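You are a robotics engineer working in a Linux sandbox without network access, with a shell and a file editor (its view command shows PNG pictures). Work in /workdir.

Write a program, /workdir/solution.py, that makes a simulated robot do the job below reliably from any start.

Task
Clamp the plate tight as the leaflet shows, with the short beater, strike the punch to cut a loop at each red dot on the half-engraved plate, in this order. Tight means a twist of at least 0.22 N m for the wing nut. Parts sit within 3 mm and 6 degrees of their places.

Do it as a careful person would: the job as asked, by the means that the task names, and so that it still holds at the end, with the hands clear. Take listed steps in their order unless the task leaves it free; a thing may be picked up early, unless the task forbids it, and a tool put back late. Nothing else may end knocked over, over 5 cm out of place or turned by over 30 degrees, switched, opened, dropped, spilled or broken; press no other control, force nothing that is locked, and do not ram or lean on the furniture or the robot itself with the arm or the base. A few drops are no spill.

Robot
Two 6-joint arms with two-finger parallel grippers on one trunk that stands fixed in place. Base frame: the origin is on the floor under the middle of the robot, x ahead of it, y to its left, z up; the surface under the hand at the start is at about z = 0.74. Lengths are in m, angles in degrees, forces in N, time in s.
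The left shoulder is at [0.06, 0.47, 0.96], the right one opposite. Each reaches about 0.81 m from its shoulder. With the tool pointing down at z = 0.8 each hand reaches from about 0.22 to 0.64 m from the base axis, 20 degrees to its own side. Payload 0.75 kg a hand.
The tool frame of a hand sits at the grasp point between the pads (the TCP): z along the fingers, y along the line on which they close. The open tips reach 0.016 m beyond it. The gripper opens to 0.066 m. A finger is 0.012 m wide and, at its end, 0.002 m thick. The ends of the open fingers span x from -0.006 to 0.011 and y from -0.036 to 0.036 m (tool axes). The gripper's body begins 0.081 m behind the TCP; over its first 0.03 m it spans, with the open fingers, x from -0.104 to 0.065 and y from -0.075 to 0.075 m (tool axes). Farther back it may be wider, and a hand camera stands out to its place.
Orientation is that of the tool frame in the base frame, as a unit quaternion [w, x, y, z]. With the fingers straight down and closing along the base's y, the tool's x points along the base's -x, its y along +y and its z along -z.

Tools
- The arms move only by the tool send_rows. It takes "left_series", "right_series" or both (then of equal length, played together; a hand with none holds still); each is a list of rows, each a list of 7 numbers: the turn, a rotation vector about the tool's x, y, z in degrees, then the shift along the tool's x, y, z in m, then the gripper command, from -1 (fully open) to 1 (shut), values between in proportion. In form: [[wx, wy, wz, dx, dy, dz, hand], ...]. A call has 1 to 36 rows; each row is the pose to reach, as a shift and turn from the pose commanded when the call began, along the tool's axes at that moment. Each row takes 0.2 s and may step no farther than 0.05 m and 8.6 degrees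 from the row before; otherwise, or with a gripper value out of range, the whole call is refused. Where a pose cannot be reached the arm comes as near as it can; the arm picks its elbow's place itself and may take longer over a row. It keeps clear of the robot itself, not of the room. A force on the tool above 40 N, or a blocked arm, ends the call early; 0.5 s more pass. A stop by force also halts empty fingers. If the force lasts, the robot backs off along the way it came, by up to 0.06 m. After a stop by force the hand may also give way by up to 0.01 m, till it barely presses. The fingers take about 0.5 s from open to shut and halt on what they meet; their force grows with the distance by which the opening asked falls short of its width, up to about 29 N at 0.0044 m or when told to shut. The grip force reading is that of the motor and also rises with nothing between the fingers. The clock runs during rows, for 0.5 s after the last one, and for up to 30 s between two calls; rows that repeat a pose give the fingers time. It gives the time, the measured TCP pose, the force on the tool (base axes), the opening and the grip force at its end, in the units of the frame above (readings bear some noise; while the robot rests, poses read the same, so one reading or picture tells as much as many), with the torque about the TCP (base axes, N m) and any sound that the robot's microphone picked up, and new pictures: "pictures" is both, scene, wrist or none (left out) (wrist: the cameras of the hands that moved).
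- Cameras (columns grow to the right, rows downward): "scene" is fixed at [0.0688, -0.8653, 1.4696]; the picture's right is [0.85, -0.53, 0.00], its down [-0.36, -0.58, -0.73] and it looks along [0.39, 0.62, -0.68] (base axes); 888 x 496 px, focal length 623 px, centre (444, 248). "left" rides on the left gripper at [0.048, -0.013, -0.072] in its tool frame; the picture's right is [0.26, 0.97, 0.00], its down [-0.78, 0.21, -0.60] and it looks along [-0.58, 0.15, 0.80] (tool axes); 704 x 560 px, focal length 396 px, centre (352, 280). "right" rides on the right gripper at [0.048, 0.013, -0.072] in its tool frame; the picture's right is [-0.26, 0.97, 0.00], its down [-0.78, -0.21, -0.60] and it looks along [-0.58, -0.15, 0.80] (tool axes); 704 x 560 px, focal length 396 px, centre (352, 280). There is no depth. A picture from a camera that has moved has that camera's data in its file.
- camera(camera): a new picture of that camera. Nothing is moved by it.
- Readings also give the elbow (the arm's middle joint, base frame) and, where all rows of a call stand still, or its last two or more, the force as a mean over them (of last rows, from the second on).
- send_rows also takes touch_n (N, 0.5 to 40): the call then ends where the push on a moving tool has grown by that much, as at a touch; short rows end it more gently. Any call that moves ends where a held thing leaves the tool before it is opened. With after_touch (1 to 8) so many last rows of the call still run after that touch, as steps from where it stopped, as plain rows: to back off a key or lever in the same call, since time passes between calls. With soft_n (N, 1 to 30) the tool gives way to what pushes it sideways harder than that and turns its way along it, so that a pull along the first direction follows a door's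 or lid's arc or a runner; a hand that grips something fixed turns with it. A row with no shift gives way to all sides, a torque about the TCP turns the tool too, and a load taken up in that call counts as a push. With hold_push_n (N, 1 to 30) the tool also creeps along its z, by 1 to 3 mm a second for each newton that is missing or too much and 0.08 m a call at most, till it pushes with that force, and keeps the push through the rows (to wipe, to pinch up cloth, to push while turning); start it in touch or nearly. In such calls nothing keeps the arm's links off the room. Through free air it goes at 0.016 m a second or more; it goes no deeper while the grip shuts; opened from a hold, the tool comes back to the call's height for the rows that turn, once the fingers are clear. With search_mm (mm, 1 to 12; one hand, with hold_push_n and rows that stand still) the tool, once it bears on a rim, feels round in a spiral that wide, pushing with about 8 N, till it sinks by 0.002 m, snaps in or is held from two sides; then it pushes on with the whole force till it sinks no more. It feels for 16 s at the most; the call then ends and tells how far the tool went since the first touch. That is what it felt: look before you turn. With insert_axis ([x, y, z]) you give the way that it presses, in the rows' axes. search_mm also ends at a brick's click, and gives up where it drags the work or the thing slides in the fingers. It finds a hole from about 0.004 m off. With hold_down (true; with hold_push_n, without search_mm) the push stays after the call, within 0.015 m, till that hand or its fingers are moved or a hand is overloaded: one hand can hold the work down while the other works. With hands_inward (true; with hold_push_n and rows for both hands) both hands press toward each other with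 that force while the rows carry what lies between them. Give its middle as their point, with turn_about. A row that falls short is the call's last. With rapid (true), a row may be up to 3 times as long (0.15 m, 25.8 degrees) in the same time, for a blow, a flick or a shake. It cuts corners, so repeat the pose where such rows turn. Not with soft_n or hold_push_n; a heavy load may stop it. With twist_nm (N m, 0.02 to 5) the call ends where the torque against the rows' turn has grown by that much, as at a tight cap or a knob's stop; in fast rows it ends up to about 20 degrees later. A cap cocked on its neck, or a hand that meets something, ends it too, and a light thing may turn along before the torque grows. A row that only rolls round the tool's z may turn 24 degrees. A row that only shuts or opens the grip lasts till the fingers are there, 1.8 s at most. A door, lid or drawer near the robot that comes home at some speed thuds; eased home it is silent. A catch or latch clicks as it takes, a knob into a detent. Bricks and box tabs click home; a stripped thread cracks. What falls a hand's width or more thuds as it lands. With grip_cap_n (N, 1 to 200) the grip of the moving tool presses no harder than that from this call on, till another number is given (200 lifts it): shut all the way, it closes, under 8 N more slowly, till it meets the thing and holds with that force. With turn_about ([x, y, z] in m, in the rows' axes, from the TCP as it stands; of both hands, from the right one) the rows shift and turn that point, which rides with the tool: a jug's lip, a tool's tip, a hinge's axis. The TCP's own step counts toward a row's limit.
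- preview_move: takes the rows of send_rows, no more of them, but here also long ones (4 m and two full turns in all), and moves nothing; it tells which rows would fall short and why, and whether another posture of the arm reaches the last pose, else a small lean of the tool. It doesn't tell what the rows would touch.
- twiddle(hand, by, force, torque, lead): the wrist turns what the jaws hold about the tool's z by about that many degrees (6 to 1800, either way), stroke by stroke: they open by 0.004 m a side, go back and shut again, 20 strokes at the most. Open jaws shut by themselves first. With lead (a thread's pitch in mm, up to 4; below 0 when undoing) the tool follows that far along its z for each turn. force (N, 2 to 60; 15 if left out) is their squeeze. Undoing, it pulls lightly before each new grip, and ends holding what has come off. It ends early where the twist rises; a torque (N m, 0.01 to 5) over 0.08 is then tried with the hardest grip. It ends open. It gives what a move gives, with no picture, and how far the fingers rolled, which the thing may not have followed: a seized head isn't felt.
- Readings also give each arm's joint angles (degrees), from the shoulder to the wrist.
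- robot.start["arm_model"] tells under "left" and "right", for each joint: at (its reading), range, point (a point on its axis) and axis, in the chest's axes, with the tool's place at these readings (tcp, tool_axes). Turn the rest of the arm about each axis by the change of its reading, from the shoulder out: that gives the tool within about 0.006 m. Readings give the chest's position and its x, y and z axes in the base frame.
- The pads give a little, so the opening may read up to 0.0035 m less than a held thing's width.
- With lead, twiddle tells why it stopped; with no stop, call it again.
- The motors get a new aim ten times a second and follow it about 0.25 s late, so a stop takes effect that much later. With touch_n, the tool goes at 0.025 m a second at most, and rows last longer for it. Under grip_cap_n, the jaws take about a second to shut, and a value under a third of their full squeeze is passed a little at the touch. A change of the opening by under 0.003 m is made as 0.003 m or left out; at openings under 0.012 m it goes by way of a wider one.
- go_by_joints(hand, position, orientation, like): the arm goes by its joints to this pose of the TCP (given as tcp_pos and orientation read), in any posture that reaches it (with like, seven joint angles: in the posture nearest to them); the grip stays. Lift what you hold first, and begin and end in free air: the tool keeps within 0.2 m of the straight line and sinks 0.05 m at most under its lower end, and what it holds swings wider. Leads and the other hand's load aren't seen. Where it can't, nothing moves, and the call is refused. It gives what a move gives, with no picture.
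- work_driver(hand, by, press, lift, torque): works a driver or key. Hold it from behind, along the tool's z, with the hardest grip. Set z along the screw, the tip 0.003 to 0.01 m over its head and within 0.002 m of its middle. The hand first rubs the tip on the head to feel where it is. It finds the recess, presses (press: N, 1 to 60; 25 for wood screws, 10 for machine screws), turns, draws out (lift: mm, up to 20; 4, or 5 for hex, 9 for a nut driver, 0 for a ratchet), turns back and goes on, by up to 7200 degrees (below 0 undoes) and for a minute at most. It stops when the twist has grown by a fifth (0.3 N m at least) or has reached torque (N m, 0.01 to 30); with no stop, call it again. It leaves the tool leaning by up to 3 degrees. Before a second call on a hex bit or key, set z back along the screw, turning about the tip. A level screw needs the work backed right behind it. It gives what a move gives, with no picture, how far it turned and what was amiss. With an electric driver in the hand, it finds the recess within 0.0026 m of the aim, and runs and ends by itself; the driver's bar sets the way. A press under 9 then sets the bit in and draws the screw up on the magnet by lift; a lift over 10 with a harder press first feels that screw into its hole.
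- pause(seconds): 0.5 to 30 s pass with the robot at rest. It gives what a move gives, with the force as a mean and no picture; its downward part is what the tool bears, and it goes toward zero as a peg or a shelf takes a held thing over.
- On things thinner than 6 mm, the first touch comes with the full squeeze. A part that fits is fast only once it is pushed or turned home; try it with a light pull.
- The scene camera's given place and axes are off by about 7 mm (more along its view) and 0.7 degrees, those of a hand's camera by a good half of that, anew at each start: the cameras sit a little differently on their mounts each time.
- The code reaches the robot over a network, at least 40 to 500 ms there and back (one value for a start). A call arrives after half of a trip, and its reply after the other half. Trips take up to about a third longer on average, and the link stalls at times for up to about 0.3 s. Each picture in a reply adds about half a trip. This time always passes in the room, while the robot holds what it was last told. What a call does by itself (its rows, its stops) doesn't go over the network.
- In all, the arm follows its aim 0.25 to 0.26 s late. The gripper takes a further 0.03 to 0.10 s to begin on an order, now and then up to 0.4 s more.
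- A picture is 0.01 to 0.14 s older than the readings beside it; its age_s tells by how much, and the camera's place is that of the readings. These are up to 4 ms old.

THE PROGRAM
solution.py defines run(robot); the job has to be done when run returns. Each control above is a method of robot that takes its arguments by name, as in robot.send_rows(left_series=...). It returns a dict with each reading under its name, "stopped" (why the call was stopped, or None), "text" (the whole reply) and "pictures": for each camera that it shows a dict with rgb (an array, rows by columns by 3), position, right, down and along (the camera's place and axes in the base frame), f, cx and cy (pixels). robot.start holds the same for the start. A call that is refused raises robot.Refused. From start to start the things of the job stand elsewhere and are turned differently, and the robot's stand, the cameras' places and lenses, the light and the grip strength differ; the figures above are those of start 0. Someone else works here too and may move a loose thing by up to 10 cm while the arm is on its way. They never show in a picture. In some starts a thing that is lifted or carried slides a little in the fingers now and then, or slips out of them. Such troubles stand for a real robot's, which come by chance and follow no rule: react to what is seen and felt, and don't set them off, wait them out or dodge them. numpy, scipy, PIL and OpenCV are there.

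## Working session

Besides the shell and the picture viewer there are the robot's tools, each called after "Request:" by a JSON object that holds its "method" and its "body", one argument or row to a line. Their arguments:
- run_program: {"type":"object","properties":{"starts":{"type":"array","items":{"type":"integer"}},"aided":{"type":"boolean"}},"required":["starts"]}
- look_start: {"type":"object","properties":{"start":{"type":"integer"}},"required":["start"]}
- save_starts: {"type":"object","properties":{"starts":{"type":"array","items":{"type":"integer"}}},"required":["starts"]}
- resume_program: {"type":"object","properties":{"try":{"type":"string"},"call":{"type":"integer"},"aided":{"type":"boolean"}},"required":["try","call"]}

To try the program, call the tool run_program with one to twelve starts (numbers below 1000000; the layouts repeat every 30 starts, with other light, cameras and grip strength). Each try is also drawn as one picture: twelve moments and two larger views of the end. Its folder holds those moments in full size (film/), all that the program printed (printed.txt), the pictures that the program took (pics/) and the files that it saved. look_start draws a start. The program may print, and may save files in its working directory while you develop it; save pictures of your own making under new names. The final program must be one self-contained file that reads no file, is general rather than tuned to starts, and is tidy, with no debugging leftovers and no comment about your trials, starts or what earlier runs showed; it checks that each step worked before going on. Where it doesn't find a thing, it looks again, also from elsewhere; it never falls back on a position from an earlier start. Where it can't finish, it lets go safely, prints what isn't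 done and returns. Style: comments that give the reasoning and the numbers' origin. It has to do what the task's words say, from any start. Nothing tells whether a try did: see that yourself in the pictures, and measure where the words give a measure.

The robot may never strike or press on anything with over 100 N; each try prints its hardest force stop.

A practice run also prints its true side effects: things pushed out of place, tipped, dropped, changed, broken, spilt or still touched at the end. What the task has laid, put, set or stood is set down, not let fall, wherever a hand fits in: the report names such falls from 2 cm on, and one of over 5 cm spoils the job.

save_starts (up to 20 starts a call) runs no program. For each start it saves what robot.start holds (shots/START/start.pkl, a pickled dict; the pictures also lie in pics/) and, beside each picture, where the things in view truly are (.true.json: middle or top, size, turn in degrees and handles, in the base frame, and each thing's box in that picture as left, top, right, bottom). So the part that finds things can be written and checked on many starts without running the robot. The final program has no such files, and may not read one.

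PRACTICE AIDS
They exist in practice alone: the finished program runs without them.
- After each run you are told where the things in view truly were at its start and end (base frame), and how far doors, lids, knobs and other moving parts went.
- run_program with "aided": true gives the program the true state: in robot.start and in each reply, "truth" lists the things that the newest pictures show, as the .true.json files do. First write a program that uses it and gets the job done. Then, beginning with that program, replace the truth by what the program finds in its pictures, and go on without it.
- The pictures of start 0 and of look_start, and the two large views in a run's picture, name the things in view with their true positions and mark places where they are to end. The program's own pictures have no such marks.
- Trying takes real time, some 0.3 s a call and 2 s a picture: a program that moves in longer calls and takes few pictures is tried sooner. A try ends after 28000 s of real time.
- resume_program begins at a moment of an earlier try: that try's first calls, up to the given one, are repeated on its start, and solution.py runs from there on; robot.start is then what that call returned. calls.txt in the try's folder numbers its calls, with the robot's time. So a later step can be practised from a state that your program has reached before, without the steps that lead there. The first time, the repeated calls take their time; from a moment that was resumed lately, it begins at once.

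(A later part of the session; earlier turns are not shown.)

```bash
cd /workdir; cat src/40_arm.py src/70_shop.py
```

```text
# ----------------------------------------------------------------------------------------------
# Moving an arm. Plans are in true joint angles; the motors read these less the calibrated
# offsets, and are commanded that much further as their friction will hold them back.
# ----------------------------------------------------------------------------------------------

SHOULDER_JOINT = np.array([0, 1.0, 0, 0, 0, 0])


def quaternion_pose(p, q):
    T = shift(p)
    T[:3, :3] = Rotation.from_quat([*q[1:], q[0]]).as_matrix()
    return T


class Arm:
    def __init__(self, robot, side):
        self.robot, self.side = robot, side
        self.offsets = np.zeros(6)
        self.hold, self.load = None, 0.0        # what is in the hand, and its mass in kg
        self.grip = -1.0
        self.learned = np.zeros((2, 6))         # lag beyond the model, going up and going down
        self.read(robot.start)
        picture = robot.start["pictures"][side]
        camera = shift(picture["position"])
        axes = np.array([picture[k] for k in ("right", "down", "along")]).T
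        camera[:3, :3] = Rotation.from_matrix(axes).as_matrix()
        self.nominal_mount = inv(self.reported) @ camera
        self.mount = self.nominal_mount.copy()
        self.rebase(self.reported, self.motors)

    def rebase(self, command, command_q, adrift=True):
        self.command, self.command_q = command, command_q.copy()
        self.aim = self.q                       # the posture that the command is meant to give
        self.way = np.zeros(6)                  # the way each joint last went
        self.adrift = adrift                    # whether the robot's own command may differ from this one

    # -- readings --

    def read(self, reply):
        self.reply, s = reply, self.side
        self.reported = quaternion_pose(reply[s + "_tcp_pos"], reply[s + "_orientation"])
        self.opening, self.force = reply[s + "_gripper_width"], np.array(reply[s + "_ft_force"])
        self.twist = self.reported[:3, 2] @ reply[s + "_ft_torque"]     # N m about the fingers' axis
        # The angles are rounded to 0.1 degrees, which is 1 mm at the tool; the pose refines them.
        q = np.delete(reply[s + "_joint angles"], 2) * JOINT_SIGN[s]
        T = fk(s, q)
        miss = np.r_[pos(self.reported) - pos(T), untwist(self.reported @ inv(T))[3:]]
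        weight = 1 / np.array([1e-4] * 3 + [1e-3] * 3)
        J = jacobian(s, q) * weight[:, None]
        self.motors = q + np.linalg.solve(J.T @ J + np.eye(6) / 0.05 ** 2, J.T @ (miss * weight))

    @property
    def q(self):
        return self.motors + self.offsets

    @property
    def tool(self):
        return fk(self.side, self.q)

    def look(self):
        """A picture with the arm at rest."""
        self.view = View(self, self.send([self.command], pictures="wrist")["pictures"][self.side])
        return self.view

    # -- commands --

    def call(self, control, **arguments):
        try:
            self.read(control(**arguments))
        except self.robot.Refused as refusal:
            self.adrift = True
            raise Stopped(str(refusal)) from refusal
        if self.reply["stopped"]:
            # After a stop the robot takes a measured pose as its command.
            self.rebase(self.reported, self.motors)
            raise (Lost if "left the tool" in self.reply["stopped"] else Stopped)(self.reply["stopped"])

    def neutral(self, q):
        """The command under which the joints stay at a posture, with their friction to spare both ways."""
        return q - self.offsets - (self.lag(q, np.ones(6)) + self.lag(q, -np.ones(6))) / 2

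    def anchor(self, q):
        """Goes to a posture by an absolute command. Rows count from the robot's last command, which it
        changes without saying to what after a stop or at the end of its reach."""
        command_q = self.neutral(q)
        T = fk(self.side, command_q)
        x, y, z, w = Rotation.from_matrix(T[:3, :3]).as_quat().tolist()
        like = np.insert(q * JOINT_SIGN[self.side], 2, 0).tolist()
        self.call(self.robot.go_by_joints, hand=self.side, position=pos(T).tolist(), orientation=[w, x, y, z], like=like)
        self.rebase(T, command_q, False)

    def send(self, poses, **options):
        """Commands these poses, one a row, in as many calls as it takes."""
        for first in range(0, len(poses), 36):
            batch = poses[first:first + 36]
            steps = untwist(inv(self.command) @ np.array(batch))
            rows = np.c_[np.degrees(steps[:, 3:]), steps[:, :3], np.full(len(batch), self.grip)]
            self.call(self.robot.send_rows, **{self.side + "_series": rows.tolist()}, **options)
            self.command = batch[-1]
        return self.reply

    def lag(self, q, way):
        """Degrees by which each motor comes to rest off its command, going one way or the other.

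        Measured in slow moves through free air; it grows with the torque that a joint bears.
        """
        g = gravity_torque(self.side, q, self.load)
        up = [-0.13, 0.085 * g[1] - 0.4, -0.15, 0.5 * g[3] - 0.15, 0.5 * g[4] - 0.1, -0.1]
        down = [0.15, 0.24 * g[1] + 0.6, 0.15 * g[2], 0.5 * g[3] + 0.15, 0.5 * g[4] + 0.28, 0.1]
        return np.where(way > 0, up + self.learned[0], down + self.learned[1])

    def rows(self, first, last, rapid=False):
        """Poses from one command to the next. A row may step 0.05 m and 8.6 degrees, or 24 if it only
        rolls; a rapid one thrice that."""
        span = untwist(inv(fk(self.side, first)) @ fk(self.side, last))
        most = 8.2 if (last - first)[:5].any() else 23
        share = max(np.linalg.norm(span[:3]) / 0.047, np.degrees(np.linalg.norm(span[3:])) / most)
        return list(fk(self.side, np.linspace(first, last, int(share / (3 if rapid else 1)) + 2)[1:]))

    def drive(self, q, path, speed, hold=1, **options):
        """Commands the way from posture q through others, at so many metres a row at the most."""
        command_q, way, poses = self.command_q, self.way, [self.command]
        for goal in path:
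            change = goal - q
            moves = abs(change) > 0.03          # a third of an encoder step
            way = np.where(moves, np.sign(change), way)
            span = np.linalg.norm(pos(fk(self.side, q)) - pos(fk(self.side, goal)))
            rows, share = np.ceil(max(span / speed, abs(change).max() / speed / 400, 1)), 0.0
            while share < 0.999:
                step = 1 / rows
                if change[1] < -0.03 and not options.get("rapid"):
                    # A shoulder that is asked to lift faster than it can trips the force stop.
                    step = min(step, max(2 * lifting_reserve(self.side, q + change * share, self.load), 0.6) / -change[1])
                share = min(share + step, 1)
                via = q + change * share
                aim = np.where(moves, via - self.offsets - self.lag(via, way), command_q)
                poses += self.rows(command_q, aim, options.get("rapid"))
                command_q = aim
            q = np.where(moves, goal, q)
        self.send(poses[1:] + poses[-1:] * hold, **options)
        self.command_q, self.way, self.aim = command_q, way, q

    def follow(self, path, speed=0.04, **options):
        """Moves through postures in free air."""
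        if self.adrift:
            with contextlib.suppress(Stopped):
                before = self.q
                self.anchor(self.q)
                dbg("anchor", self.q - before)
        leg = path[-1] - ([self.q] + list(path))[-2]
        self.drive(self.q, path, speed, **options)
        self.adrift = np.linalg.norm(pos(self.tool - fk(self.side, self.aim))) > 12 * MM
        if self.adrift: dbg("ADRIFT", self.side, speed, self.q - self.aim, self.q.round())
        # Only slow last legs show the friction; fast ones overshoot.
        if speed <= 0.015 and not self.adrift:
            miss = np.clip(self.q - self.aim, -0.5, 0.5) * (abs(leg) > 0.4) * 0.35
            self.learned = np.clip(self.learned + [miss * (self.way > 0), miss * (self.way < 0)], -0.8, 0.8)

    def ease(self, path, speed=0.004, **options):
        """Slow moves in or near contact. They go on from the last aim and not from the readings,
        so the soft joints give way to what the hand meets."""
        self.drive(self.aim, path, speed, **options)

    def relax(self):
        """Takes the strain off whatever the hand touches: the joints are told to stay where they are."""
        q, command_q = self.q, self.neutral(self.q)
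        self.send(self.rows(self.command_q, command_q))
        self.command_q, self.aim, self.way = command_q, q, np.zeros(6)

    def stir(self, radius):
        """Draws a small circle with waist and wrist, while shoulder and elbow keep their push. The more
        level the hand, the flatter the circle, since the wrist would only bob it up and down."""
        share = np.array([0.3, 0, 0, 1, 1, 0])
        slopes = jacobian(self.side, self.aim)[:3] * share * [[1], [1], [0.7]]
        steer = share[:, None] * np.linalg.pinv(np.r_[slopes, 0.2 * MM * np.eye(6)])[:, :2]
        middle = self.aim
        self.ease([middle + steer @ polar(radius, a) for a in range(0, 361, 45)] + [middle], 0.01)

    def dipped(self, q, depth):
        """The posture in which the shoulder alone has taken the tool down by so much."""
        return q + SHOULDER_JOINT * depth / -jacobian(self.side, q)[2, 1]

    def descend(self, landing, beyond=0.0, speed=0.003):
        """Comes down to a posture by the shoulder, and is told to go `beyond` it. Small steps first
        take up the friction, which varies by several millimetres; the rest is then followed exactly."""
        start, drop = self.tool[2, 3], self.tool[2, 3] - fk(self.side, landing)[2, 3]
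        # The first step starts from the present command, or half a degree short of where the shoulder should give.
        expected = self.lag(self.q, np.ones(6))[1]
        spare = (self.motors - self.command_q)[1] - expected if self.way[1] > 0 else 0.5
        self.aim = self.q - SHOULDER_JOINT * spare
        for _ in range(8):
            self.ease([self.dipped(self.aim, 2.5 * MM)], speed)
            if start - self.tool[2, 3] > MM:
                break
        dbg("descend", _, spare, (self.q - self.aim)[1], (start - self.tool[2, 3]) * 1e3, drop * 1e3)
        self.ease([self.dipped(self.aim, max(drop - start + self.tool[2, 3], 0) + beyond)], speed)
        short = drop - start + self.tool[2, 3]
        if short > 1.5 * MM and not beyond:
            self.ease([self.dipped(self.aim, min(short, 6 * MM))], speed)

    def line_up(self, T, height, point=np.zeros(3), tolerance=0.6 * MM):
        """Gets ready to come down onto a pose by the shoulder alone; gives the posture down there.

        The shoulder moves smoothly, but the other joints stick and then jump by half a degree,
        some 2 mm at the tool. So they are set beforehand: the wrist is drawn back and brought up
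        again till the shoulder's arc takes `point` (tool frame) through its place.
        """
        ideal = posture(self.side, T, self.q, point)
        change = self.dipped(ideal, -height) - self.q
        change *= abs(change) > [0.3, 0.15, 0.7, 2, 2, 2]
        if change.any():
            self.follow([self.q + change], 0.01)

        def askew(q):
            return np.degrees(np.linalg.norm(untwist(fk(self.side, q) @ inv(fk(self.side, ideal)))[3:]))

        for attempt in range(8):
            landing = posture(self.side, T, self.q, point, keep=(0, 2, 3, 4, 5))
            miss = np.linalg.norm(pos((fk(self.side, landing) - T) @ shift(point)))
            better = posture(self.side, T, self.q, point, keep=(0, 2))
            if askew(better) > 2.5:             # the wrist of a level hand cannot make up for the elbow
                better = posture(self.side, T, self.q, point, keep=(0,))
            change = self.dipped(better, -height) - self.q
            if attempt == 7 or (miss < tolerance * (1 + attempt / 6) and (askew(landing) < 1.2 or abs(change[2:]).max() < 1)):
                dbg("line_up", attempt, miss * 1e3, askew(landing))
                return landing
            moves = abs(change) > [1, 0, 0.1, 0.1, 0.1, 0.4]
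            # The shoulder joins in only where the hand would otherwise end up too low.
            moves[1] = change[1] < self.dipped(self.q, -height / 2)[1] - self.q[1]
            self.follow([self.q + (change - [0, 0.5, 0.8, 1.1, 1.1, 1.1]) * moves, self.q + change * moves], 0.008)

    def line(self, start, end, step=0.015, **how):
        """Postures along a straight line between two tool poses, without the first."""
        span = np.r_[pos(end) - pos(start), untwist(end @ inv(start))[3:]]
        n = int(max(np.linalg.norm(span[:3]) / step, np.degrees(np.linalg.norm(span[3:])) / 10)) + 1
        path = [self.q]
        for k in range(1, n + 1):
            path.append(posture(self.side, about(pos(start), twist(span * k / n)) @ start, path[-1], **how))
        return path[1:]

    def rise(self, height, speed=0.012):
        self.follow(self.line(self.tool, shift(height * EZ) @ self.tool, 0.01), speed)

    def open_to(self, opening):
        """Sets the fingers' opening for the moves that follow."""
        self.grip = float(np.clip(1 - 2 * opening / MAX_OPENING, -1, 1))

    def set_grip(self, opening, **options):
        """Opens or shuts the fingers with the arm at rest."""
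        self.open_to(opening)
        self.send([self.command] * 3, **options)


# ----------------------------------------------------------------------------------------------
# The workplace: what stands where, and safe ways between postures
# ----------------------------------------------------------------------------------------------

PARKED = np.array([0, -25, 115, 0, 80, 0.0])    # folded back, high over the arm's own side
# Swing of the hand from the way it reaches, pitch, lean and distance of the views of the block.
CALIBRATION_VIEWS = [(-20, -5, 0, 0.4), (-58, 5, 10, 0.29), (68, -10, -20, 0.25), (-12, 15, -10, 0.21),
                     (-95, -15, 15, 0.23)]
# Middles of the views of the table (y towards the arm's own side); they overlap by half.
SWEEP = [(0.66, 0.14), (0.68, 0.33), (0.62, 0.52), (0.42, 0.54), (0.42, 0.38), (0.4, 0.2)]


class Thing:
    def __init__(self, name, shape, pose):
        self.name, self.shape, self.pose = name, shape, pose
        self.placed = False

    @property
    def middle(self):
        return apply(self.pose, self.shape.middle[None])[0]

    @property
    def round(self):
        """Whether it looks the same however it is turned on the spot."""
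        return self.name in ("anvil", "ring", "post", "stand", "punch") and abs(self.pose[2, 2]) > 0.9


def hand_skin(arm, opening):
    """Points on a hand and on what it holds, in the tool's frame."""
    load = [arm.hold.load] if arm.hold else []
    return np.concatenate([BODY_SKIN, finger_points(opening)[::3], *load])


class Shop:
    def __init__(self, robot):
        self.arms = {side: Arm(robot, side) for side in SIDES}
        self.calibration = Calibration(self.arms)
        self.things = []
        self.waiting, self.in_the_way = None, []    # an arm that stays over the block, and its shapes
        self.rng = np.random.default_rng(0)

    @property
    def block(self):
        return self.calibration.block

    def standing(self, *without):
        block = [] if self.block is None else [(BLOCK, self.block)]
        without += tuple(arm.hold.thing for arm in self.arms.values() if arm.hold)
        return block + [(t.shape, t.pose) for t in self.things if t not in without]

    def named(self, name):
        return [thing for thing in self.things if thing.name == name]

    def hold_on(self, thing):
        return next((arm.hold for arm in self.arms.values() if arm.hold and arm.hold.thing is thing), None)

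    def in_stand(self, punch):
        return (not self.hold_on(punch) and punch.round
                and np.linalg.norm(pos(punch.pose) - pos(self.named("stand")[0].pose)) < 0.02)

    def terrain(self, *without):
        return Terrain(self.standing(*without) + self.in_the_way)

    def solids(self, near, *without, block=True):
        """What may hide something near a point from a hand camera. The plate is open to what lies in it."""
        return [(solid, T) for shape, T in self.standing(*without)[not block:] for solid in shape.solids
                if 0.075 * (shape is PLATE) <= np.linalg.norm(apply(T, shape.middle[None])[0] - near) < shape.radius + 0.25]

    def park(self, arm):
        if abs(arm.q - PARKED).max() > 5:
            self.travel(arm, PARKED)

    def end_waiting(self):
        """Frees the arm that stays over the block, once the other is out of its way."""
        for arm in self.arms.values():
            if self.waiting not in (None, arm):
                self.park(arm)
        self.waiting, self.in_the_way = None, []

    def travel(self, arm, goal, terrain=None, margin=0.02):
        """Goes up, across and down to a posture, no higher than is needed to clear everything."""
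        for other in self.arms.values():
            if other not in (arm, self.waiting) and abs(goal - PARKED).max() > 5:
                self.park(other)
        terrain, skin = terrain or self.terrain(), hand_skin(arm, arm.opening)
        start, end = arm.tool, fk(arm.side, goal)
        ways = []

        def consider(first, across, last):
            stops = [first[-1], *across, last[0]]
            path = np.concatenate([np.linspace(a, b, 40) for a, b in zip(stops, stops[1:])])
            ways.append((terrain.gap(terrain.wide, fk(arm.side, path), skin).min(), first, across, last))
            return ways[-1][0]

        for height in TABLE + np.array([0, 0.08, 0.11, 0.14, 0.17, 0.21, 0.26, 0.32, 0.38]):
            first = arm.line(start, shift((height - start[2, 3]) * EZ) @ start, 0.04) if height > start[2, 3] else [arm.q]
            last = [goal]
            for k in range(int(np.ceil((height - end[2, 3]) / 0.04))):
                last.insert(0, posture(arm.side, shift(min(0.04 * k + 0.04, height - end[2, 3]) * EZ) @ end, last[0]))
            if consider(first, [], last) > margin:
                break
        # Where the other arm is too tall to go over, detours round it are tried at random.
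        if max(way[0] for way in ways) < 0:
            for _, first, _, last in 30 * ways[3:]:
                via = np.clip(self.rng.normal((first[-1] + last[0]) / 2, 20), Q_LOW, Q_HIGH)
                if consider(first, [via], last) > margin / 2:
                    break
        gap, first, across, last = max(ways, key=lambda way: way[0])
        if gap < 0:
            raise Failed("there is no clear way for the arm")
        if across: dbg("DETOUR", len(ways), gap)
        arm.follow(first + across + last, 0.03 if arm.hold else 0.044)

    # -- looking about --

    def peek(self, arm, target, distance, swing=0.0, pitch=-15, lean=0.0):
        """A view of a point from some distance, with the hand swung round by so many degrees."""
        outward = unit((target - SHOULDER[arm.side]) * [1, 1, 0])
        T = viewpoint(arm, target, distance, heading(outward) + swing, pitch, lean)
        terrain, skin = self.terrain(), hand_skin(arm, MAX_OPENING)
        # What is too far for a view from above is looked at more and more from the side.
        for tip in range(0, 70, 3):
            tipped = about(target, twist(np.r_[0, 0, 0, np.radians(tip) * np.cross(outward, EZ)])) @ T
            if joint_room(ik(arm.side, tipped)) > 3 and terrain.gap(terrain.wide, tipped[None], skin)[0] > 0.03:
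                self.travel(arm, ik(arm.side, tipped), terrain)
                return [arm.look()]
        return []

    def calibrate(self, arm):
        """Looks at the block from postures that differ in every joint, till five views agree."""
        views, sighted, side = [], 0, np.sign(-SHOULDER[arm.side][1])
        for k, (swing, pitch, lean, distance) in enumerate(2 * CALIBRATION_VIEWS):
            known = self.block is not None
            target = pos(self.block) if known else np.array([0.47, 0, BLOCK_TOP])
            for view in self.peek(arm, target, distance + 0.01 * k, side * (swing + 4 * k), pitch, side * lean):
                views.append(view)
                fit = spot_block(view, target if known else None)
                if fit:
                    self.calibration.add(view, fit)
                    sighted += 1
            if sighted >= 5 or (sighted == 4 and k >= 4):
                break
        if sighted < 3:
            raise Failed(f"the {arm.side} camera does not find the block")
        mount = spot_fingers(views)
        if mount:
            self.calibration.mounts[arm.side] = mount
            self.calibration.solve()
        return views

    def sweep(self, arm, swing=0.0):
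        """Views that cover an arm's half of the table; shut fingers hide less of them."""
        arm.open_to(0)
        side = np.sign(SHOULDER[arm.side][1])
        return [view for x, y in SWEEP for view in self.peek(arm, np.array([x, side * y, TABLE]), 0.34, swing)]

    def nearest_arm(self, point):
        return self.arms[nearest_side(point)]

    def find(self, looks, count, views, near=None):
        """Poses of things not yet known. Doubtful ones get a closer look, missing ones a wider search.
        A thing that went astray `near` some point may also lie on the block or in the plate."""
        astray, standing = near is not None, self.standing()
        bases = [None] + [base for base in standing if astray and base[0] in (BLOCK, PLATE)]
        for attempt in range(6):
            close = astray and attempt < 3
            area, fits = worktop(self.block), []
            if close:
                area = np.clip([near[:2] - 0.16, near[:2] + 0.16], *area)
            for look, base in itertools.product(looks, bases):
                patch = area if base is None else np.clip(pos(base[1])[:2] + np.array([[-1], [1]]) * base[0].radius, *area)
                if (patch[1] - patch[0]).min() > 0.02:
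                    fits += search(views, look, standing, count, patch, base, astray)
            fits = sorted(fits, key=lambda fit: -fit.rank)[:count]
            doubtful = [fit for fit in fits if fit.match < (0.48 if attempt else 0.6)]
            dbg("find", looks[0].name, attempt, [round(f.match, 2) for f in fits], *([pos(fits[0].pose) * 1e3, fits[0].pose[2, :3]] if astray and fits else []))
            if len(fits) == count and not doubtful:
                return [fit.pose for fit in fits]
            swing = (70, -70, 0)[attempt % 3]
            for fit in doubtful:
                views += self.peek(self.nearest_arm(pos(fit.pose)), pos(fit.pose), 0.2, swing, 0)
            if close:
                views += self.peek(self.nearest_arm(near), near, 0.33, swing)
            elif len(fits) < count or attempt % 2:
                for arm in self.arms.values():
                    views += self.sweep(arm, swing)
        raise Failed(f"a {looks[0].name} was not found")

    def survey(self):
        """Calibrates both arms and finds everything on the table."""
        for arm in self.arms.values():
            arm.anchor(PARKED)
        views = []
        for arm in reversed(self.arms.values()):
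            own = self.calibrate(arm)
            own += self.sweep(arm)
            arm.table_colour = table_colour(own, self.block)
            views += own
        for view in views:
            view.locate()
        leaflet = spot_leaflet(views, self.block)
        if leaflet is not None:
            self.things.append(Thing("leaflet", LEAFLET, leaflet))
        for look in LOOKS:
            self.things += [Thing(look.name, look.shape, T) for T in self.find([look], look.count, views)]
            if look.name == "stand":
                self.things.append(Thing("punch", PUNCH, self.things[-1].pose @ shift(0, 0, PUNCH_IN_STAND)))

    def find_again(self, thing):
        """Looks for a thing that was moved or has slipped away, first round where it was."""
        near, arm = np.append(thing.middle[:2], TABLE + 0.02), self.nearest_arm(thing.middle)
        gone = [thing] + [t for t in self.named("punch") if thing.name == "stand" and self.in_stand(t)]
        self.things = [t for t in self.things if t not in gone]
        arm.open_to(0)
        try:
            looks = [look for look in LOOKS + FALLEN if look.name == thing.name]
            views = self.peek(arm, near, 0.33) + self.peek(arm, near, 0.25, -60, 0)
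            before, thing.pose = thing.pose, self.find(looks, 1, views, near)[0]
            for punch in gone[1:]:
                punch.pose = shift(pos(thing.pose) - pos(before)) @ punch.pose
        finally:
            self.things += gone
```

```bash
cd /workdir; cat src/85_strike.py src/90_run.py
```

```text
# ----------------------------------------------------------------------------------------------
# Striking the punch. One hand holds it from the side, well under its head. The other holds the
# beater at its balance and strikes with the thick end; between blows it stands aside, and its
# camera tells where the tip is and what has become of the dot.
# ----------------------------------------------------------------------------------------------

KINDS["punch"] = Kind("punch", PUNCH, 0.1, 11.6,
                      [(pinch((0, 0, z), 0, p, 6), abs(p - 74) / 15 + (z - 60) / 15)
                       for p in (68, 74, 80) for z in (60, 66, 72)], ROUND, play=((4, 0.5, 0.8), (1, 3, 1)))
KINDS["punch"].wide = 45 * MM                   # its head and its lean in the stand must pass too
# Off the table it can be taken only with the very ends of the fingers.
FALLEN_PUNCH = Kind("punch", PUNCH, 0.1, 12, [(pinch((0, 0, 75), 0, p, d), abs(p - 70) / 15 + (d - 11) / 2)
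                                              for p in (55, 62, 70, 78) for d in (11, 12.5)], ROUND)
KINDS["beater"] = Kind("beater", BEATER, 0.3, 46,
                       [(pinch((x, 0, 19), yaw, p, 4), steep(p) + abs(x - 16) / 12)
                        for p in PITCHES[:-3] for x in (10, 16, 22) for yaw in (0, 180)], np.eye(4),
                       play=((8, 2, 2), (1, 6, 1)))
KINDS["beater"].held_shape = BEATER.plain(2.5)
PUNCH_IN_GLARE = PUNCH.plain(1.2)
PUNCH_LENGTH = PUNCH.corners[:, 2].max()
FACE = turn(1, 90) @ shift(-125 * MM, 0, -21 * MM)      # the beater as it stands on its thick end
SWING = 0.16                                    # height from which it strikes


def plan_strikes(shop, punch, beater, dots, holding=None):
    """The moves that take punch and beater, unless `holding` has taken the punch already.
    Each ends at the turn in which the tool is held over the dots."""
    holder = holding.side if holding else shop.nearest_arm(punch.middle).side
    striker = SIDES[holder == SIDES[0]]
    starts = {thing: start_station(shop, thing, shop.terrain(thing)) for thing in (punch, beater)}
    skin = np.concatenate([cover(solid, 8 * MM) for solid in BEATER.solids])

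    def moves(thing, side, costs):
        """From the costs at the dots, by grip and turn: the moves, the cheapest first."""
        kind, start, k = KINDS[thing.name], starts[thing], SIDES.index(side)
        costs = costs + (start.costs[k] + kind.grip_costs)[:, None]
        for grip, spin in zip(*np.unravel_index(np.argsort(costs, None), costs.shape)):
            yield SimpleNamespace(kind=kind, side=side, grip=kind.grips[grip], cost=costs[grip, spin],
                                  start=start.poses[start.choice[k, grip]], end=ROUND[spin])

    def striking(holding, dot):
        """What each grip and turn of the beater costs with the other hand holding the punch on a dot."""
        q = ik(holder, shift(dot) @ holding.end @ holding.grip)
        terrain = Terrain(shop.standing(punch, beater) + arm_shapes(holder, q, holding.kind.width))
        kind, heads = KINDS["beater"], shift(dot + PUNCH_LENGTH * EZ) @ ROUND @ FACE
        costs = pose_costs(striker, heads @ kind.grips[:, None], terrain, (kind.width,), kind.mass, SWING)
        # The beater itself has to pass that hand too, the more widely the better.
        for aside, cost in ((0, np.inf), (5, 1), (10, 0.4)):
            swayed = (shift(circle(aside * MM, 0, n=6))[:, None] @ heads).reshape(-1, 4, 4)
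            costs += np.where(terrain.gap(terrain.wide, swayed, skin).reshape(6, -1).min(0) < 2 * MM, cost, 0)
        return costs

    kind = KINDS["punch"]
    tools = shift(dots)[:, None, None] @ ROUND @ kind.grips[:, None]
    costs = pose_costs(holder, tools, shop.terrain(punch, beater), (kind.width,), kind.mass, 0.07).max(0)
    best, best_cost = None, np.inf
    for first in [holding] if holding else itertools.islice(moves(punch, holder, costs), 12):
        if first.cost < best_cost - 0.5:
            second = next(moves(beater, striker, np.max([striking(first, dot) for dot in dots], 0)))
            if first.cost + second.cost < best_cost:
                best, best_cost = (first, second), first.cost + second.cost
    if best is None:
        raise Failed("the hands do not reach the dots with punch and beater")
    return best


def pale_lines(view, dot, others):
    """Square millimetres of thin pale lines within 16 mm of a dot. Fresh cuts are bluer than brass."""
    chart = Chart(dot[:2] - 0.02, dot[:2] + 0.02, dot[2], MM / 3)
    F, seen = chart.lay(view)
    seen &= ~view.hidden(chart.points.reshape(-1, 3), others, 0).reshape(seen.shape)
    blue = np.where(seen, F @ np.array([1, -1 / 3, -2 / 3]), 9).astype(np.float32)
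    lines = (cv2.morphologyEx(blue, cv2.MORPH_TOPHAT, disc(5)) > 0.3) & seen
    return (lines & (np.linalg.norm(chart.points - dot, axis=-1) < 16 * MM)).sum() / 9


def sight_stand(shop, arm, tool=None):
    """Sees where the punch's stand is now, from near a tool pose or else from above; gives the views."""
    stand, = shop.named("stand")
    for attempt in range(3):
        if tool is None:
            views = shop.peek(arm, stand.middle + 0.06 * EZ, 0.15, -60, 10)
        else:
            shop.travel(arm, lookout(shop, arm, stand, shift(pos(stand.pose)) @ tool, shop.terrain()))
            views = [arm.look()]
        fit = refit(shop, views, stand)
        dbg("stand", stand, *views, fit, (pos(fit.pose) - pos(stand.pose)) * 1e3)
        if fit.match > 0.45:
            stand.pose = fit.pose
            return views
        shop.find_again(stand)
    raise Failed("the punch's stand is not seen clearly")


def find_punch(shop, punch):
    """Looks for the punch in its stand, and else wherever it may have fallen."""
    stand, = shop.named("stand")
    last, punch.pose = punch.pose, stand.pose @ shift(PUNCH_IN_STAND * EZ)
    views = sight_stand(shop, shop.nearest_arm(stand.middle))
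    punch.pose = stand.pose @ shift(PUNCH_IN_STAND * EZ)
    fit = refit(shop, views, punch)
    dbg("punch in stand?", punch, *views, fit)
    if fit.match < 0.4:
        punch.pose = shift(pos(last)) @ turn(1, 90)
        shop.find_again(punch)


def return_punch(hold, pose):
    """Stands the punch in its stand, turned as in this pose."""
    shop, arm, punch = hold.shop, hold.arm, hold.thing
    shop.end_waiting()
    upright = shift(PUNCH_IN_STAND * EZ) @ turn(2, heading(pose[:3, 0]))
    sight_stand(shop, arm, upright @ hold.grip)
    seat = shift(pos(shop.named("stand")[0].pose)) @ upright
    depth = STAND.corners[:, 2].max() - PUNCH_IN_STAND
    for attempt in range(4):
        hold.carry(shift((depth + 0.015) * EZ) @ seat)
        view = arm.look()
        fit = hold.measure(view)
        dbg("punch over stand", punch, view, fit)
        arm.descend(hold.line_up(shift((depth - 8 * MM) * EZ) @ seat, 0.015, MM))
        if hold.above(seat) < depth - 4 * MM:
            break
        arm.rise(0.015, 0.006)
        hold.settled = hold.grip
    else:
        raise Failed("the punch does not go into its stand")
    arm.follow(arm.line(arm.tool, shift(1.5 * MM * EZ) @ seat @ hold.grip, 0.005), 0.004)
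    dbg("in stand", (pos(hold.pose) - pos(seat)) * 1e3, arm.force)
    hold.release(0.002)
    arm.set_grip(KINDS["punch"].wide)
    arm.follow(arm.line(arm.tool, arm.tool @ shift(0, 0, -0.035)), 0.01)
    punch.pose = seat
    view = arm.look()
    fit = refit(shop, [view], punch)
    dbg("punch back", punch, view, fit)
    if fit.match < 0.4:
        raise Moved(punch)


def pick_up_punch(shop, punch):
    """Takes the punch from where it has fallen to its stand."""
    kind, terrain = FALLEN_PUNCH, shop.terrain(punch)
    seat = shop.named("stand")[0].pose @ shift(PUNCH_IN_STAND * EZ)
    for attempt in range(3):
        move = Move(kind, *(Station(kind, T, terrain, (kind.width, kind.wide)) for T in (punch.pose, seat)))
        dbg("pick up", move.side, move.cost)
        hold = np.isfinite(move.cost) and take(shop, punch, move)
        if hold:
            return return_punch(hold, move.end)
    raise Failed("no hand can pick up the punch")


class Chasing:
    """Both hands at work on the clamped plate."""

    def __init__(self, shop):
        self.shop = shop
        self.plate, self.stand = shop.named("plate")[0], shop.named("stand")[0]
        self.tools = shop.named("punch")[0], shop.named("beater")[0]
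        self.dots = apply(self.plate.pose, DOTS)
        self.uncut = list(range(len(DOTS)))
        self.blank = np.full(len(DOTS), np.inf)  # how much pale line each dot had before the blows
        self.holding = self.striking = None     # the plans for punch and beater
        self.home = None                        # where the beater was first taken, till it is back
        self.post = None                        # the posture in which the striking arm stands aside
        self.bias = np.zeros(3)                 # where the holding arm must aim, less where the dot is

    @property
    def punch(self):
        return self.shop.hold_on(self.tools[0])

    @property
    def beater(self):
        return self.shop.hold_on(self.tools[1])

    def take_punch(self):
        shop, punch = self.shop, self.tools[0]
        for attempt in range(4):
            if self.punch:
                return
            # A second view from the side tells how far away the slim punch is.
            views = sight_stand(shop, shop.nearest_arm(self.stand.middle))
            punch.pose = self.stand.pose @ shift(PUNCH_IN_STAND * EZ)
            self.holding = plan_strikes(shop, *self.tools, self.dots)[0]
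            take(shop, punch, self.holding, 0.05, views)
        raise Failed("the punch could not be taken")

    def take_beater(self):
        shop, beater = self.shop, self.tools[1]
        for attempt in range(4):
            if self.beater:
                self.home = self.beater.origin if self.home is None else self.home
                return
            self.striking = plan_strikes(shop, *self.tools, self.dots, self.holding)[1]
            take(shop, beater, self.striking)
        raise Failed("the beater could not be taken")

    def return_beater(self):
        if self.home is not None:
            self.take_beater()
            set_down(self.beater, self.home)
            self.home = None

    def mind_punch(self, *poses):
        """Makes the holding arm an obstacle for the other, as it is and with the punch at these poses."""
        hold, arm = self.punch, self.punch.arm
        self.shop.waiting, self.shop.in_the_way = arm, []
        for q in [arm.q] + [ik(arm.side, T @ hold.grip) for T in poses]:
            self.shop.in_the_way += arm_shapes(arm.side, q, arm.opening) + [(PUNCH, fk(arm.side, q) @ inv(hold.grip))]

    def screens(self):
        """What may hide the punch or the plate from the striking hand's camera."""
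        return self.shop.solids(self.plate.middle, self.plate) + [
            (solid, T) for shape, T in self.shop.in_the_way if shape is not PUNCH for solid in shape.solids]

    def aside(self, dot):
        """A posture of the striking arm from which its camera sees the tip on a dot, past the beater."""
        shop, hold, n = self.shop, self.beater, 12000
        arm, terrain = hold.arm, shop.terrain()
        # Random turns of the hand, each with the dot at a random place in the upper part of the picture.
        yaw, lean, pitch, u, v, distance = shop.rng.uniform((-70, -35, -90, -0.75, -0.55, 0.13),
                                                            (70, 35, 90, 0.75, 0.1, 0.26), (n, 6)).T
        axes = turn(2, yaw) @ self.striking.end @ FACE @ self.striking.grip @ turn(0, lean) @ turn(1, pitch)
        sight = arm.mount @ shift(distance[:, None] * unit(np.c_[u, v, np.ones(n)]))
        tools = shift(dot - pos(axes @ sight)) @ axes
        marks = dot + np.r_[circle(20, 3, n=8), circle(7, 20, n=6), circle(7, 40, n=6), circle(7, 60, n=6)] * MM
        view, seen = imagined(arm, np.eye(4), arm.opening), apply(inv(tools), marks).reshape(-1, 3)
        clear = view.inside(view.project(seen), 20) & ~view.hidden(seen, [(s, inv(hold.grip)) for s in BEATER.solids], 3 * MM)
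        clear, eyes = clear.reshape(n, -1), pos(tools @ arm.mount)
        # Seen from straight above, the plate mirrors the ceiling lights.
        q = ik(arm.side, tools)
        far = abs(q - ik(arm.side, shift(dot + PUNCH_LENGTH * EZ) @ self.striking.end @ FACE @ hold.grip)).max(1)
        reserve = lifting_reserve(arm.side, q, arm.load)
        scores = (3 * clear.mean(1) - 5 * distance - abs(angle_between(eyes - dot, EZ) - 50) / 25 - (far / 90) ** 2
                  - (2 * np.maximum(1.2 - reserve, 0)) ** 2 - np.where((joint_room(q) < 3) | (reserve < 0.4), np.inf, 0))
        others, skin = self.screens(), hand_skin(arm, arm.opening)
        best, best_score = None, -np.inf
        for k in np.argsort(-scores):
            if scores[k] <= best_score:
                break
            if terrain.gap(terrain.wide, tools[k:k + 1], skin)[0] > 0.015:
                hidden = imagined(arm, tools[k], arm.opening).hidden(marks, others, 3 * MM)
                score = scores[k] - 3 * (hidden & clear[k]).mean() - 2 * (hidden | ~clear[k])[:8].mean()
                if score > best_score:
                    best, best_score = q[k], score
        if best is None:
            raise Failed("there is no view of the punch's tip")
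        dbg("aside", best_score, best, lifting_reserve(arm.side, best, arm.load))
        return best

    def watch(self, k):
        """A picture from aside, with the place of dot k as it shows there and what may hide things."""
        hold = self.beater
        if abs(hold.arm.q - self.post).max() > 3:
            self.shop.travel(hold.arm, self.post)
        view = hold.arm.look()
        held = hold.measure(view)
        others = self.screens() + [(solid, hold.pose) for solid in BEATER.solids]
        fit = fit_shape([view], PLATE, self.plate.pose, freedom([2, 2, 1], [0.4] * 3), (10, 7, 5, 3, 3), others)
        dbg("watch", view, (BEATER, held), (PLATE, fit), (pos(fit.pose) - pos(self.plate.pose)) * 1e3,
            untwist(self.striking.grip @ inv(hold.grip)) * ([1e3] * 3 + [57.3] * 3))
        return view, apply(fit.pose, DOTS)[k] if fit.match > 0.4 else self.dots[k], others

    def stand_punch(self, k):
        """Stands the punch on dot k."""
        hold, arm = self.punch, self.punch.arm
        view = arm.look()
        fit = hold.measure(view, ())
        dbg("punch", view, (PUNCH, fit), untwist(self.holding.grip @ inv(hold.grip)) * ([1e3] * 3 + [57.3] * 3))
        for attempt in range(10):
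            goal = shift(self.dots[k] + self.bias) @ self.holding.end
            arm.descend(hold.line_up(goal, 10 * MM), 3 * MM)
            # The tip is on the plate when the hand no longer follows the shoulder's command.
            for _ in range(4):
                before = hold.above(goal)
                arm.ease([arm.dipped(arm.aim, 3 * MM)], 0.003)
                dbg("lower", before * 1e3, hold.above(goal) * 1e3)
                if before - hold.above(goal) < 1.3 * MM:
                    break
            self.mind_punch()
            view, dot, others = self.watch(k)
            for pivot in (0, 6, -6, 12, -12, 18, -18):
                grip = hold.grip @ turn(1, pivot)
                guess = shift(dot - self.dots[k] - self.bias) @ arm.tool @ inv(grip)
                guess[2, 3] = dot[2]
                fit = fit_shape([view], PUNCH_IN_GLARE, guess, freedom([4, 4, 0.2], [1, 1, 0.01]), (14, 9, 6, 4, 3, 3), others)
                if fit.match > (0.55 if pivot else 0.45):
                    hold.grip = hold.settled = grip
                    break
            miss = (pos(fit.pose) - dot) * [1, 1, 0]
            dbg("tip", view, (PUNCH, fit), pivot, miss * 1e3, angle_between(fit.pose[:3, 2], EZ), (pos(hold.pose) - pos(goal)) * 1e3, arm.force, self.bias * 1e3, tru(self.shop, self.beater.arm, 'punch'))
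            if fit.match > 0.45 and not pivot:
                self.bias = pos(hold.pose) - self.dots[k] - miss
                if np.linalg.norm(miss) < (1.3 + 0.15 * attempt) * MM:
                    self.blank[k] = min(self.blank[k], pale_lines(view, dot, others))
                    return
            arm.rise(10 * MM, 0.006)
        raise Failed("the punch does not come to stand on its dot")

    def blow(self, beyond):
        """One blow, by the shoulder alone. The arm trails its command by a quarter of a second, so the
        command goes some way beyond the punch's head for the beater to be at speed when it gets there."""
        hold, arm = self.beater, self.beater.arm
        head = shift(pos(self.punch.pose @ shift(PUNCH_LENGTH * EZ)) - self.bias) @ self.striking.end @ FACE
        touch = posture(arm.side, head @ hold.grip, arm.q)
        top = arm.dipped(touch, -SWING)
        self.shop.travel(arm, top)
        depths = [beyond - 0.138, beyond, beyond, beyond - 0.07, -0.06]     # 0.138 is nearly a rapid row's limit
        try:
            arm.drive(top, [arm.dipped(touch, depth) for depth in depths], 0.15, rapid=True)
        except Stopped as trouble:              # the blow has landed all the same
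            dbg("STOP", trouble)
            arm.follow([top], 0.03)

    def cut(self, k):
        """Strikes, harder each time, till a loop shows round dot k."""
        goal = shift(self.dots[k] + self.bias) @ self.holding.end
        self.mind_punch(goal, shift(0.02 * EZ) @ goal)
        self.post = self.aside(self.dots[k])
        self.shop.travel(self.beater.arm, self.post)
        for beyond in (0.058, 0.068, 0.078, 0.078):
            self.stand_punch(k)
            self.blow(beyond)
            lines = pale_lines(*self.watch(k))
            dbg("blow", k, beyond, self.blank[k], lines, tru(self.shop, self.beater.arm, 'punch'), tru(self.shop, self.beater.arm, 'plate'))
            # A loop covers 85 to 130 square millimetres, the edge of the one next to it under 20.
            if lines - self.blank[k] > 35:
                self.uncut.remove(k)
            self.punch.arm.rise(0.015, 0.006)
            self.mind_punch()
            if k not in self.uncut:
                return
        raise Failed("the blows cut no loop")

    def work(self):
        """Goes on from wherever the work stands."""
        shop, (punch, beater) = self.shop, self.tools
        if not (self.punch or shop.in_stand(punch)):
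            self.return_beater()
            pick_up_punch(shop, punch)
        if self.uncut:
            self.take_punch()
            self.punch.carry(shift(self.dots[self.uncut[0]] + 0.03 * EZ) @ self.holding.end)
            self.mind_punch()
            self.take_beater()
            while self.uncut:
                self.cut(self.uncut[0])
        self.return_beater()
        if self.punch:
            return_punch(self.punch, self.punch.origin)

    def finish(self):
        shop, missing = self.shop, []
        for attempt in range(10):
            try:
                shop.end_waiting()
                while missing:
                    (find_punch if missing[0].name == "punch" else Shop.find_again)(shop, missing[0])
                    missing.pop(0)
                return self.work()
            except (Lost, Stopped) as trouble:
                missing += get_clear(shop, trouble)
        raise Failed("punch and beater keep slipping or catching")


# ----------------------------------------------------------------------------------------------
# The job
# ----------------------------------------------------------------------------------------------

def let_go(shop):
    """Puts back whatever the hands hold, and takes them out of the way."""
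    for arm in sorted(2 * list(shop.arms.values()), key=lambda arm: arm is shop.waiting):
        try:
            if arm.hold and arm.hold.thing.name == "punch":
                return_punch(arm.hold, arm.hold.origin)
            elif arm.hold:
                put_back(arm.hold)
            shop.park(arm)
        except Failed as trouble:
            get_clear(shop, trouble)


def run(robot):
    shop, places = Shop(robot), leaflet_places()
    to_do = ["put the clamp together", "tighten the wing nuts", "cut the loops and put the tools back"]
    try:
        shop.survey()
        fetch_early(shop, places)
        for place in places:
            fit_part(shop, place)
        to_do.pop(0)
        tighten_clamp(shop, [place for place in places if place.name == "nut"])
        to_do.pop(0)
        Chasing(shop).finish()
        to_do.pop(0)
    except Failed as trouble:
        dbg("GIVE UP", trouble)
        note("giving up:", trouble)
    let_go(shop)
    note("not done: " + "; ".join(to_do) if to_do else "done")
```

```bash
cd /workdir; cat src/dev_util.py src/dev_r.py src/dev_p.py; cat tmp/seq.py tmp/far2.py; cat log.sh
```

```text
import pickle
np.set_printoptions(linewidth=200, suppress=True, precision=2)
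def draw(view, things, scale=1, crop=None, size=None):
    """things: list of (shape, T). returns BGR image"""
    im = np.clip(view.image, 0, 255).astype(np.uint8)[:, :, ::-1].copy()
    o = np.zeros(2)
    if crop is not None:
        c = view.project(np.asarray(crop[0], float)[None])[0]; w = int(crop[1] * view.f / np.linalg.norm(crop[0] - pos(view.camera)))
        o = np.clip(np.round(c - w), -5000, 5000); M = np.float32([[1, 0, -o[0]], [0, 1, -o[1]]]); im = cv2.warpAffine(im, M, (2 * w, 2 * w))
        scale = (size or 400) / (2 * w)
    im = cv2.resize(im, None, fx=scale, fy=scale, interpolation=cv2.INTER_CUBIC if scale > 1 else cv2.INTER_AREA)
    for shape, T in things:
        P, n, c = outline(view, shape, T, 4.0)
        if not len(P): continue
        W = apply(T, P); hid = view.hidden(W)
        for uv, h in zip(view.project(W), hid):
            x = ((uv - o + .5) * scale - .5) * 16
            if abs(x).max() < 1e6: cv2.circle(im, (int(x[0]), int(x[1])), 14, (0, 0, 255) if h else (0, 255, 0), -1, cv2.LINE_AA, 4)
    return im
def mont(ims, cols, scale=1.0):
    ims = [cv2.resize(i, None, fx=scale, fy=scale, interpolation=cv2.INTER_AREA) for i in ims]
    h = max(i.shape[0] for i in ims); w = max(i.shape[1] for i in ims); rows = (len(ims) + cols - 1) // cols
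    M = np.zeros((rows * h, cols * w, 3), np.uint8)
    for k, i in enumerate(ims): M[k // cols * h:k // cols * h + i.shape[0], k % cols * w:k % cols * w + i.shape[1]] = i
    return M
class FakeArm:
    pass
def pack(v):
    return dict(side=v.arm.side, motors=v.motors, opening=v.opening, rgb=v.rgb, f=v.f, c=v.centre, offsets=v.arm.offsets.copy(), mount=v.arm.mount.copy())
def unpack(d, cal=None):
    a = FakeArm(); a.side, a.motors, a.opening = d['side'], d['motors'], d['opening']
    a.offsets, a.mount = (d['offsets'], d['mount']) if cal is None else cal[d['side']]
    return View(a, dict(rgb=d['rgb'], f=d['f'], cx=d['c'][0] + .5, cy=d['c'][1] + .5))
_vinit = View.__init__
def _init(self, arm, picture):
    _vinit(self, arm, picture); self.rgb = picture['rgb']
View.__init__ = _init
NAMES={'round anvil':('anvil',ANVIL),'leather ring':('ring',RING),'half-engraved plate':('plate',PLATE),'heel post':('post',POST),'clamp strap':('strap',STRAP),'wing nut':('nut',NUT),'short beater':('beater',BEATER),'teal punch':('punch',PUNCH),'punch stand':('stand',STAND),'leaflet':('leaflet',LEAFLET)}
def truth_pose(t):
    n,sh=NAMES[t['name']]
    return n,sh,shift(t['centre'])@turn(2,t['yaw']+(90 if n in('plate','leaflet') else 0))@turn(0,t['tilt'] if n!='punch' else 0)@shift(-sh.middle)
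DBG={'n':0,'calls':0}; SEEN=set()
class Counting:
    def __init__(s,r): s.r=r
    def __getattr__(s,n):
        a=getattr(s.r,n)
        if n in('send_rows','go_by_joints','camera','pause','twiddle','preview_move'):
            def f(**k):
                DBG['calls']+=1; r=a(**k); DBG['t']=r.get('time_s',0) if isinstance(r,dict) else 0
                for l in r.get('text','').split('\n'):
                    if 'sound' in l.lower() or 'hear' in l.lower(): LOG('SOUND '+l)
                    elif not l.startswith(('time_s','left','right','chest')) and l.strip() not in ('','done','Done.'):
                        key=''.join(c for c in l if c.isalpha())
                        if key not in SEEN or 'short' in l or 'reach' in l: LOG('TEXT '+l)
                        SEEN.add(key)
                return r
            return f
        return a
def dbg(tag,*a):
    out=[tag]; view=None; th=None; things=[]
    for x in a:
        if isinstance(x,View): view=x
        elif isinstance(x,Thing): th=x; out.append(x.name)
        elif isinstance(x,tuple) and isinstance(x[-1],Fit): out.append('m%.2f/%d'%(x[1].match,x[1].count)); things.append((x[0],x[1].pose))
        elif isinstance(x,Fit):
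            out.append('m%.2f/%d'%(x.match,x.count)); things.append((BLOCK if things or th is None else th.shape,x.pose))
            if len(things)==1 and th is not None and tag=='take': out.append(str(((pos(x.pose)-pos(th.pose))*1e3).round(1)))
        elif isinstance(x,float): out.append('%.4g'%x)
        else: out.append(str(x))
    if view is not None:
        DBG['n']+=1; out.append('#%d'%DBG['n']); cv2.imwrite('d%03d.jpg'%DBG['n'],draw(view,things),[1,88])
    LOG(' '.join(out))
def LOG(s):
    with open('log.txt','a') as f: f.write('[%d %.0fs] %s\n'%(DBG['calls'],DBG.get('t',0),s))
def save_state(shop,name):
    rs=[(a,a.robot) for a in shop.arms.values()]
    for a,r in rs: a.robot=None
    import io
    pickle.dump((shop_state(shop),dict(DBG)),open('state_%s.pkl'%name,'wb'))
    for a,r in rs: a.robot=r
    LOG('STATE %s at call %d'%(name,DBG['calls']))
def shop_state(shop):
    arms={s:{k:v for k,v in a.__dict__.items() if k not in('view','reply','robot','hold')} for s,a in shop.arms.items()}
    for s,a in shop.arms.items(): arms[s]['held']=a.hold and (shop.things.index(a.hold.thing),a.hold.grip)
    c=shop.calibration
    return dict(arms=arms,views={s:pack(a.view) for s,a in shop.arms.items()},cal={k:v for k,v in c.__dict__.items() if k!='arms'},things=[(t.name,t.pose,t.placed) for t in shop.things])
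SHAPES={n:s for n,s in NAMES.values()}
def load_state(robot,path):
    st,d=pickle.load(open(path,'rb')); DBG.update(d); shop=Shop.__new__(Shop); shop.arms={}
    for s,v in st['arms'].items():
        a=Arm.__new__(Arm); a.adrift=False; a.__dict__.update(v); a.robot=robot; a.hold=None; a.view=unpack(st['views'][s]); a.view.arm=a; shop.arms[s]=a
    shop.calibration=Calibration(shop.arms); shop.calibration.__dict__.update(st['cal']); shop.rng=np.random.default_rng(0); shop.things=[]; shop.in_the_way=[]; shop.waiting=None
    for n,T,p in st['things']:
        t=Thing(n,SHAPES[n],T); t.placed=p; shop.things.append(t)
    for a in shop.arms.values():
        if getattr(a,'held',None): t=shop.things[a.held[0]]; a.hold=Hold(shop,a,t,KINDS[t.name],a.held[1])
    return shop
def dev_places(shop):
    places=leaflet_places()
    for p in places:
        for t in shop.things:
            if t.name==p.name and t.placed and np.linalg.norm(pos(shop.block@p.pose)-pos(t.pose))<.02: p.thing=t
    return places
def tru(shop,a,name,near=None):
    out=[]
    for t in a.reply.get('truth',[]):
        if NAMES.get(t['name'],[0])[0]==name and (near is None or np.linalg.norm(t['centre']-near)<.04):
            out.append('%s y%s t%s'%((apply(inv(shop.block),np.array([t['centre']]))[0]*1e3).round(1),t['yaw'],t['tilt']))
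    return ' '.join(out)

import traceback
_run,_fit,_tight,_fe,_let=run,fit_part,tighten_clamp,fetch_early,let_go
def fetch_early(shop,p): save_state(shop,'cal'); _fe(shop,p); save_state(shop,'fetched')
def fit_part(shop,p):
    _fit(shop,p); save_state(shop,'p%d'%(sum(t.placed for t in shop.things)-1))
def tighten_clamp(shop,n): _tight(shop,n); save_state(shop,'tight')
def let_go(shop):
    save_state(shop,'last')
    if not any(a.hold for a in shop.arms.values()) and all(t.placed for t in shop.named('nut')):
        L=shop.arms['left']; L.open_to(MAX_OPENING); dbg('end',*shop.peek(L,apply(shop.named('plate')[0].pose,DOTS)[1],.2))
    _let(shop)
def run(robot):
    try: _run(Counting(robot))
    except Exception: LOG(traceback.format_exc()); raise
import traceback,os
def run(robot):
    try:
        robot=Counting(robot); shop=load_state(robot,'/workdir/runs/058_start116/state_cal.pkl')
        for a in shop.arms.values(): a.read(robot.start)
        dbg('range',robot.start.get('arm_model',{}).get('right',{}).get('range'))
        for side,q1 in (('right',0),('left',0),('right',15)):
            arm=shop.arms[side]
            shop.travel(arm,np.array([q1,50,35,0,50,0.]))
            def show(tag):
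                dbg(tag,side,q1,'cmd',ik(side,arm.command).round(1)[1:3],'motors',arm.motors.round(1)[1:3],'F',arm.force,'z %.3f'%arm.tool[2,3])
            for q3 in (22,26,32,38):
                try:
                    arm.anchor(np.array([q1,57,q3,0,66-q3,0])); show('start')
                    for q2 in (57.5,60,62,64,66,68,69):
                        T=fk(side,np.array([q1,q2,q3,0,66-q3,0]))
                        arm.send([T]*3); show('rows')
                except Stopped as e: dbg('STOP',e)
            arm.anchor(np.array([q1,50,35,0,50,0.]))
    except Exception: LOG(traceback.format_exc()); raise
import sol,sys,time
from sol import *
L=pickle.load(open('layouts.pkl','rb'))
SH={n:s for n,s in NAMES.values()}
def make(k):
    B=L[k]['block']; P=L[k]['parts']; shop=Shop.__new__(Shop); shop.in_the_way=[]; shop.waiting=None; shop.rng=np.random.default_rng(k)
    shop.calibration=SimpleNamespace(block=B); shop.arms={s:SimpleNamespace(side=s,hold=None) for s in SIDES}
    shop.things=[Thing(m,SH[m],U.copy()) for m,U in P]
    return shop
OUT=[]
def take(shop,thing,move,*a):
    thing.pose=move.start
    Ta,Tb=move.start@move.grip,move.end@move.grip
    g=max(gravity_torque(move.side,ik(move.side,T),move.kind.mass)[1] for T in (Ta,Tb))
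    OUT.append('%s%s%s%.0f(%d,%d%s)'%(thing.name[:2],'' if move.kind.exact else '~',move.side[0].upper() if move.settle is None else '>',move.cost,angle_between(Ta[:3,2],-EZ),angle_between(Tb[:3,2],-EZ),' g%.1f'%g if g>10.3 else ''))
    return SimpleNamespace(thing=thing,arm=None,kind=move.kind,shop=shop)
def set_down(hold,pose,settle=np.eye(4)): hold.thing.pose=settle@pose
sol.take=take; sol.set_down=set_down; sol.insert=lambda *a:None; sol.dbg=lambda *a:None
sol.inspect=lambda shop,arm,thing,play: inv(shop.block)@thing.pose
sol.Place.met_by=lambda s,p:True
if __name__=='__main__':
  for k in map(int,sys.argv[1:]):
    shop=make(k); OUT.clear(); t0=time.time(); places=leaflet_places()
    try:
        sol.fetch_early(shop,places); OUT.append('|')
        for p in places: sol.fit_part(shop,p)
    except Failed as e: OUT.append('FAILED '+str(e))
    print(k,'%ds'%(time.time()-t0),len(OUT)-1,' '.join(OUT),flush=True)
from seq import *
for k in (3,13,16,18,19,23,26,29):
    shop=make(k)
    for t in shop.things:
        if t.name=='nut' and (t.middle[0]>.55 or abs(t.middle[1])<.2):
            a=start_station(shop,t,shop.terrain(t)).least
            if a>=3.5:
                t0=time.time(); p=plan_rake(KINDS['nut'],t.pose,shop.terrain(t))
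                r=t.middle-SHOULDER[nearest_side(t.middle)]
                print(k,(t.middle*1e3).round(),'least %.1f'%a,'reach %.0f at %.0f'%(np.hypot(*r[:2])*1e3,heading(r)),'xrel %.0f'%wrap(heading(t.pose[:3,0])-heading(r),180),'zrel %.0f'%wrap(heading(t.pose[:3,2])-heading(r)),
                  p and (p.side,round(p.cost,1),(p.way*1e3).round(),'pitch %.0f'%angle_between(p.tool[:3,2],-EZ),'end',((pos(p.tool@shift(FINGER_END))-t.middle*[1,1,0]-[0,0,TABLE])*1e3).round(),ik(p.side,p.tool).round()),'%.0fs'%(time.time()-t0),flush=True)
#!/bin/bash
# log.sh RUN [START] : condensed log
d=$(ls -d /workdir/runs/${1}_start${2:-*} | tail -1); cat $d/log.txt | sed 's/np.float64//g; s/  */ /g; s/\[ /[/g' | cut -c1-${W:-160}
```

```bash
cd /workdir/tmp; cat straps.py; ls -d ../runs/058_*; python3 straps.py $(ls -d ../runs/058_* | sed 's/.*058_start/58:/') 2>&1 | cut -c1-250 | head -70
```

```text
import sys,re,glob
for a in sys.argv[1:]:
    r,s=a.split(':'); L=open(glob.glob('/workdir/runs/%s_start%s'%(r,s))[0]+'/log.txt').read().split('\n')
    last={}; print('==',a,[l.split('] ')[1] for l in L if 'winding' in l][:1])
    grip=''; st=''
    for l in L:
        if '] grip ' in l: grip=l.split('] grip ')[1][:9]
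        if '] stroke ' in l: st=l.split('] stroke ')[1][:5]
        m=re.search(r'glance.*\] y(\S+) t\S+ \[\s*(\S+)\s+(\S+)\s+(\S+)\s*\] y(\S+) t(\S+)',l)
        if m:
            k=(round(float(m[2])/60),round(float(m[3])/60))
            if k not in last: print(' ',k,'first',m[5])
            elif last[k]!=m[5]: print('  ',k,l.split(']')[0],grip,st,last[k],'->',m[5])
            last[k]=m[5]
../runs/058_start101
../runs/058_start102
../runs/058_start103
../runs/058_start105
../runs/058_start116
../runs/058_start117
../runs/058_start90
../runs/058_start91
../runs/058_start93
../runs/058_start95
../runs/058_start96
../runs/058_start99
Traceback (most recent call last):
  File "/workdir/tmp/straps.py", line 3, in <module>
    r,s=a.split(':'); L=open(glob.glob('/workdir/runs/%s_start%s'%(r,s))[0]+'/log.txt').read().split('\n')
                             ~~~~~~~~~~~~~~~~~~~~~~~~~~~~~~~~~~~~~~~~~~~^^^
IndexError: list index out of range
```

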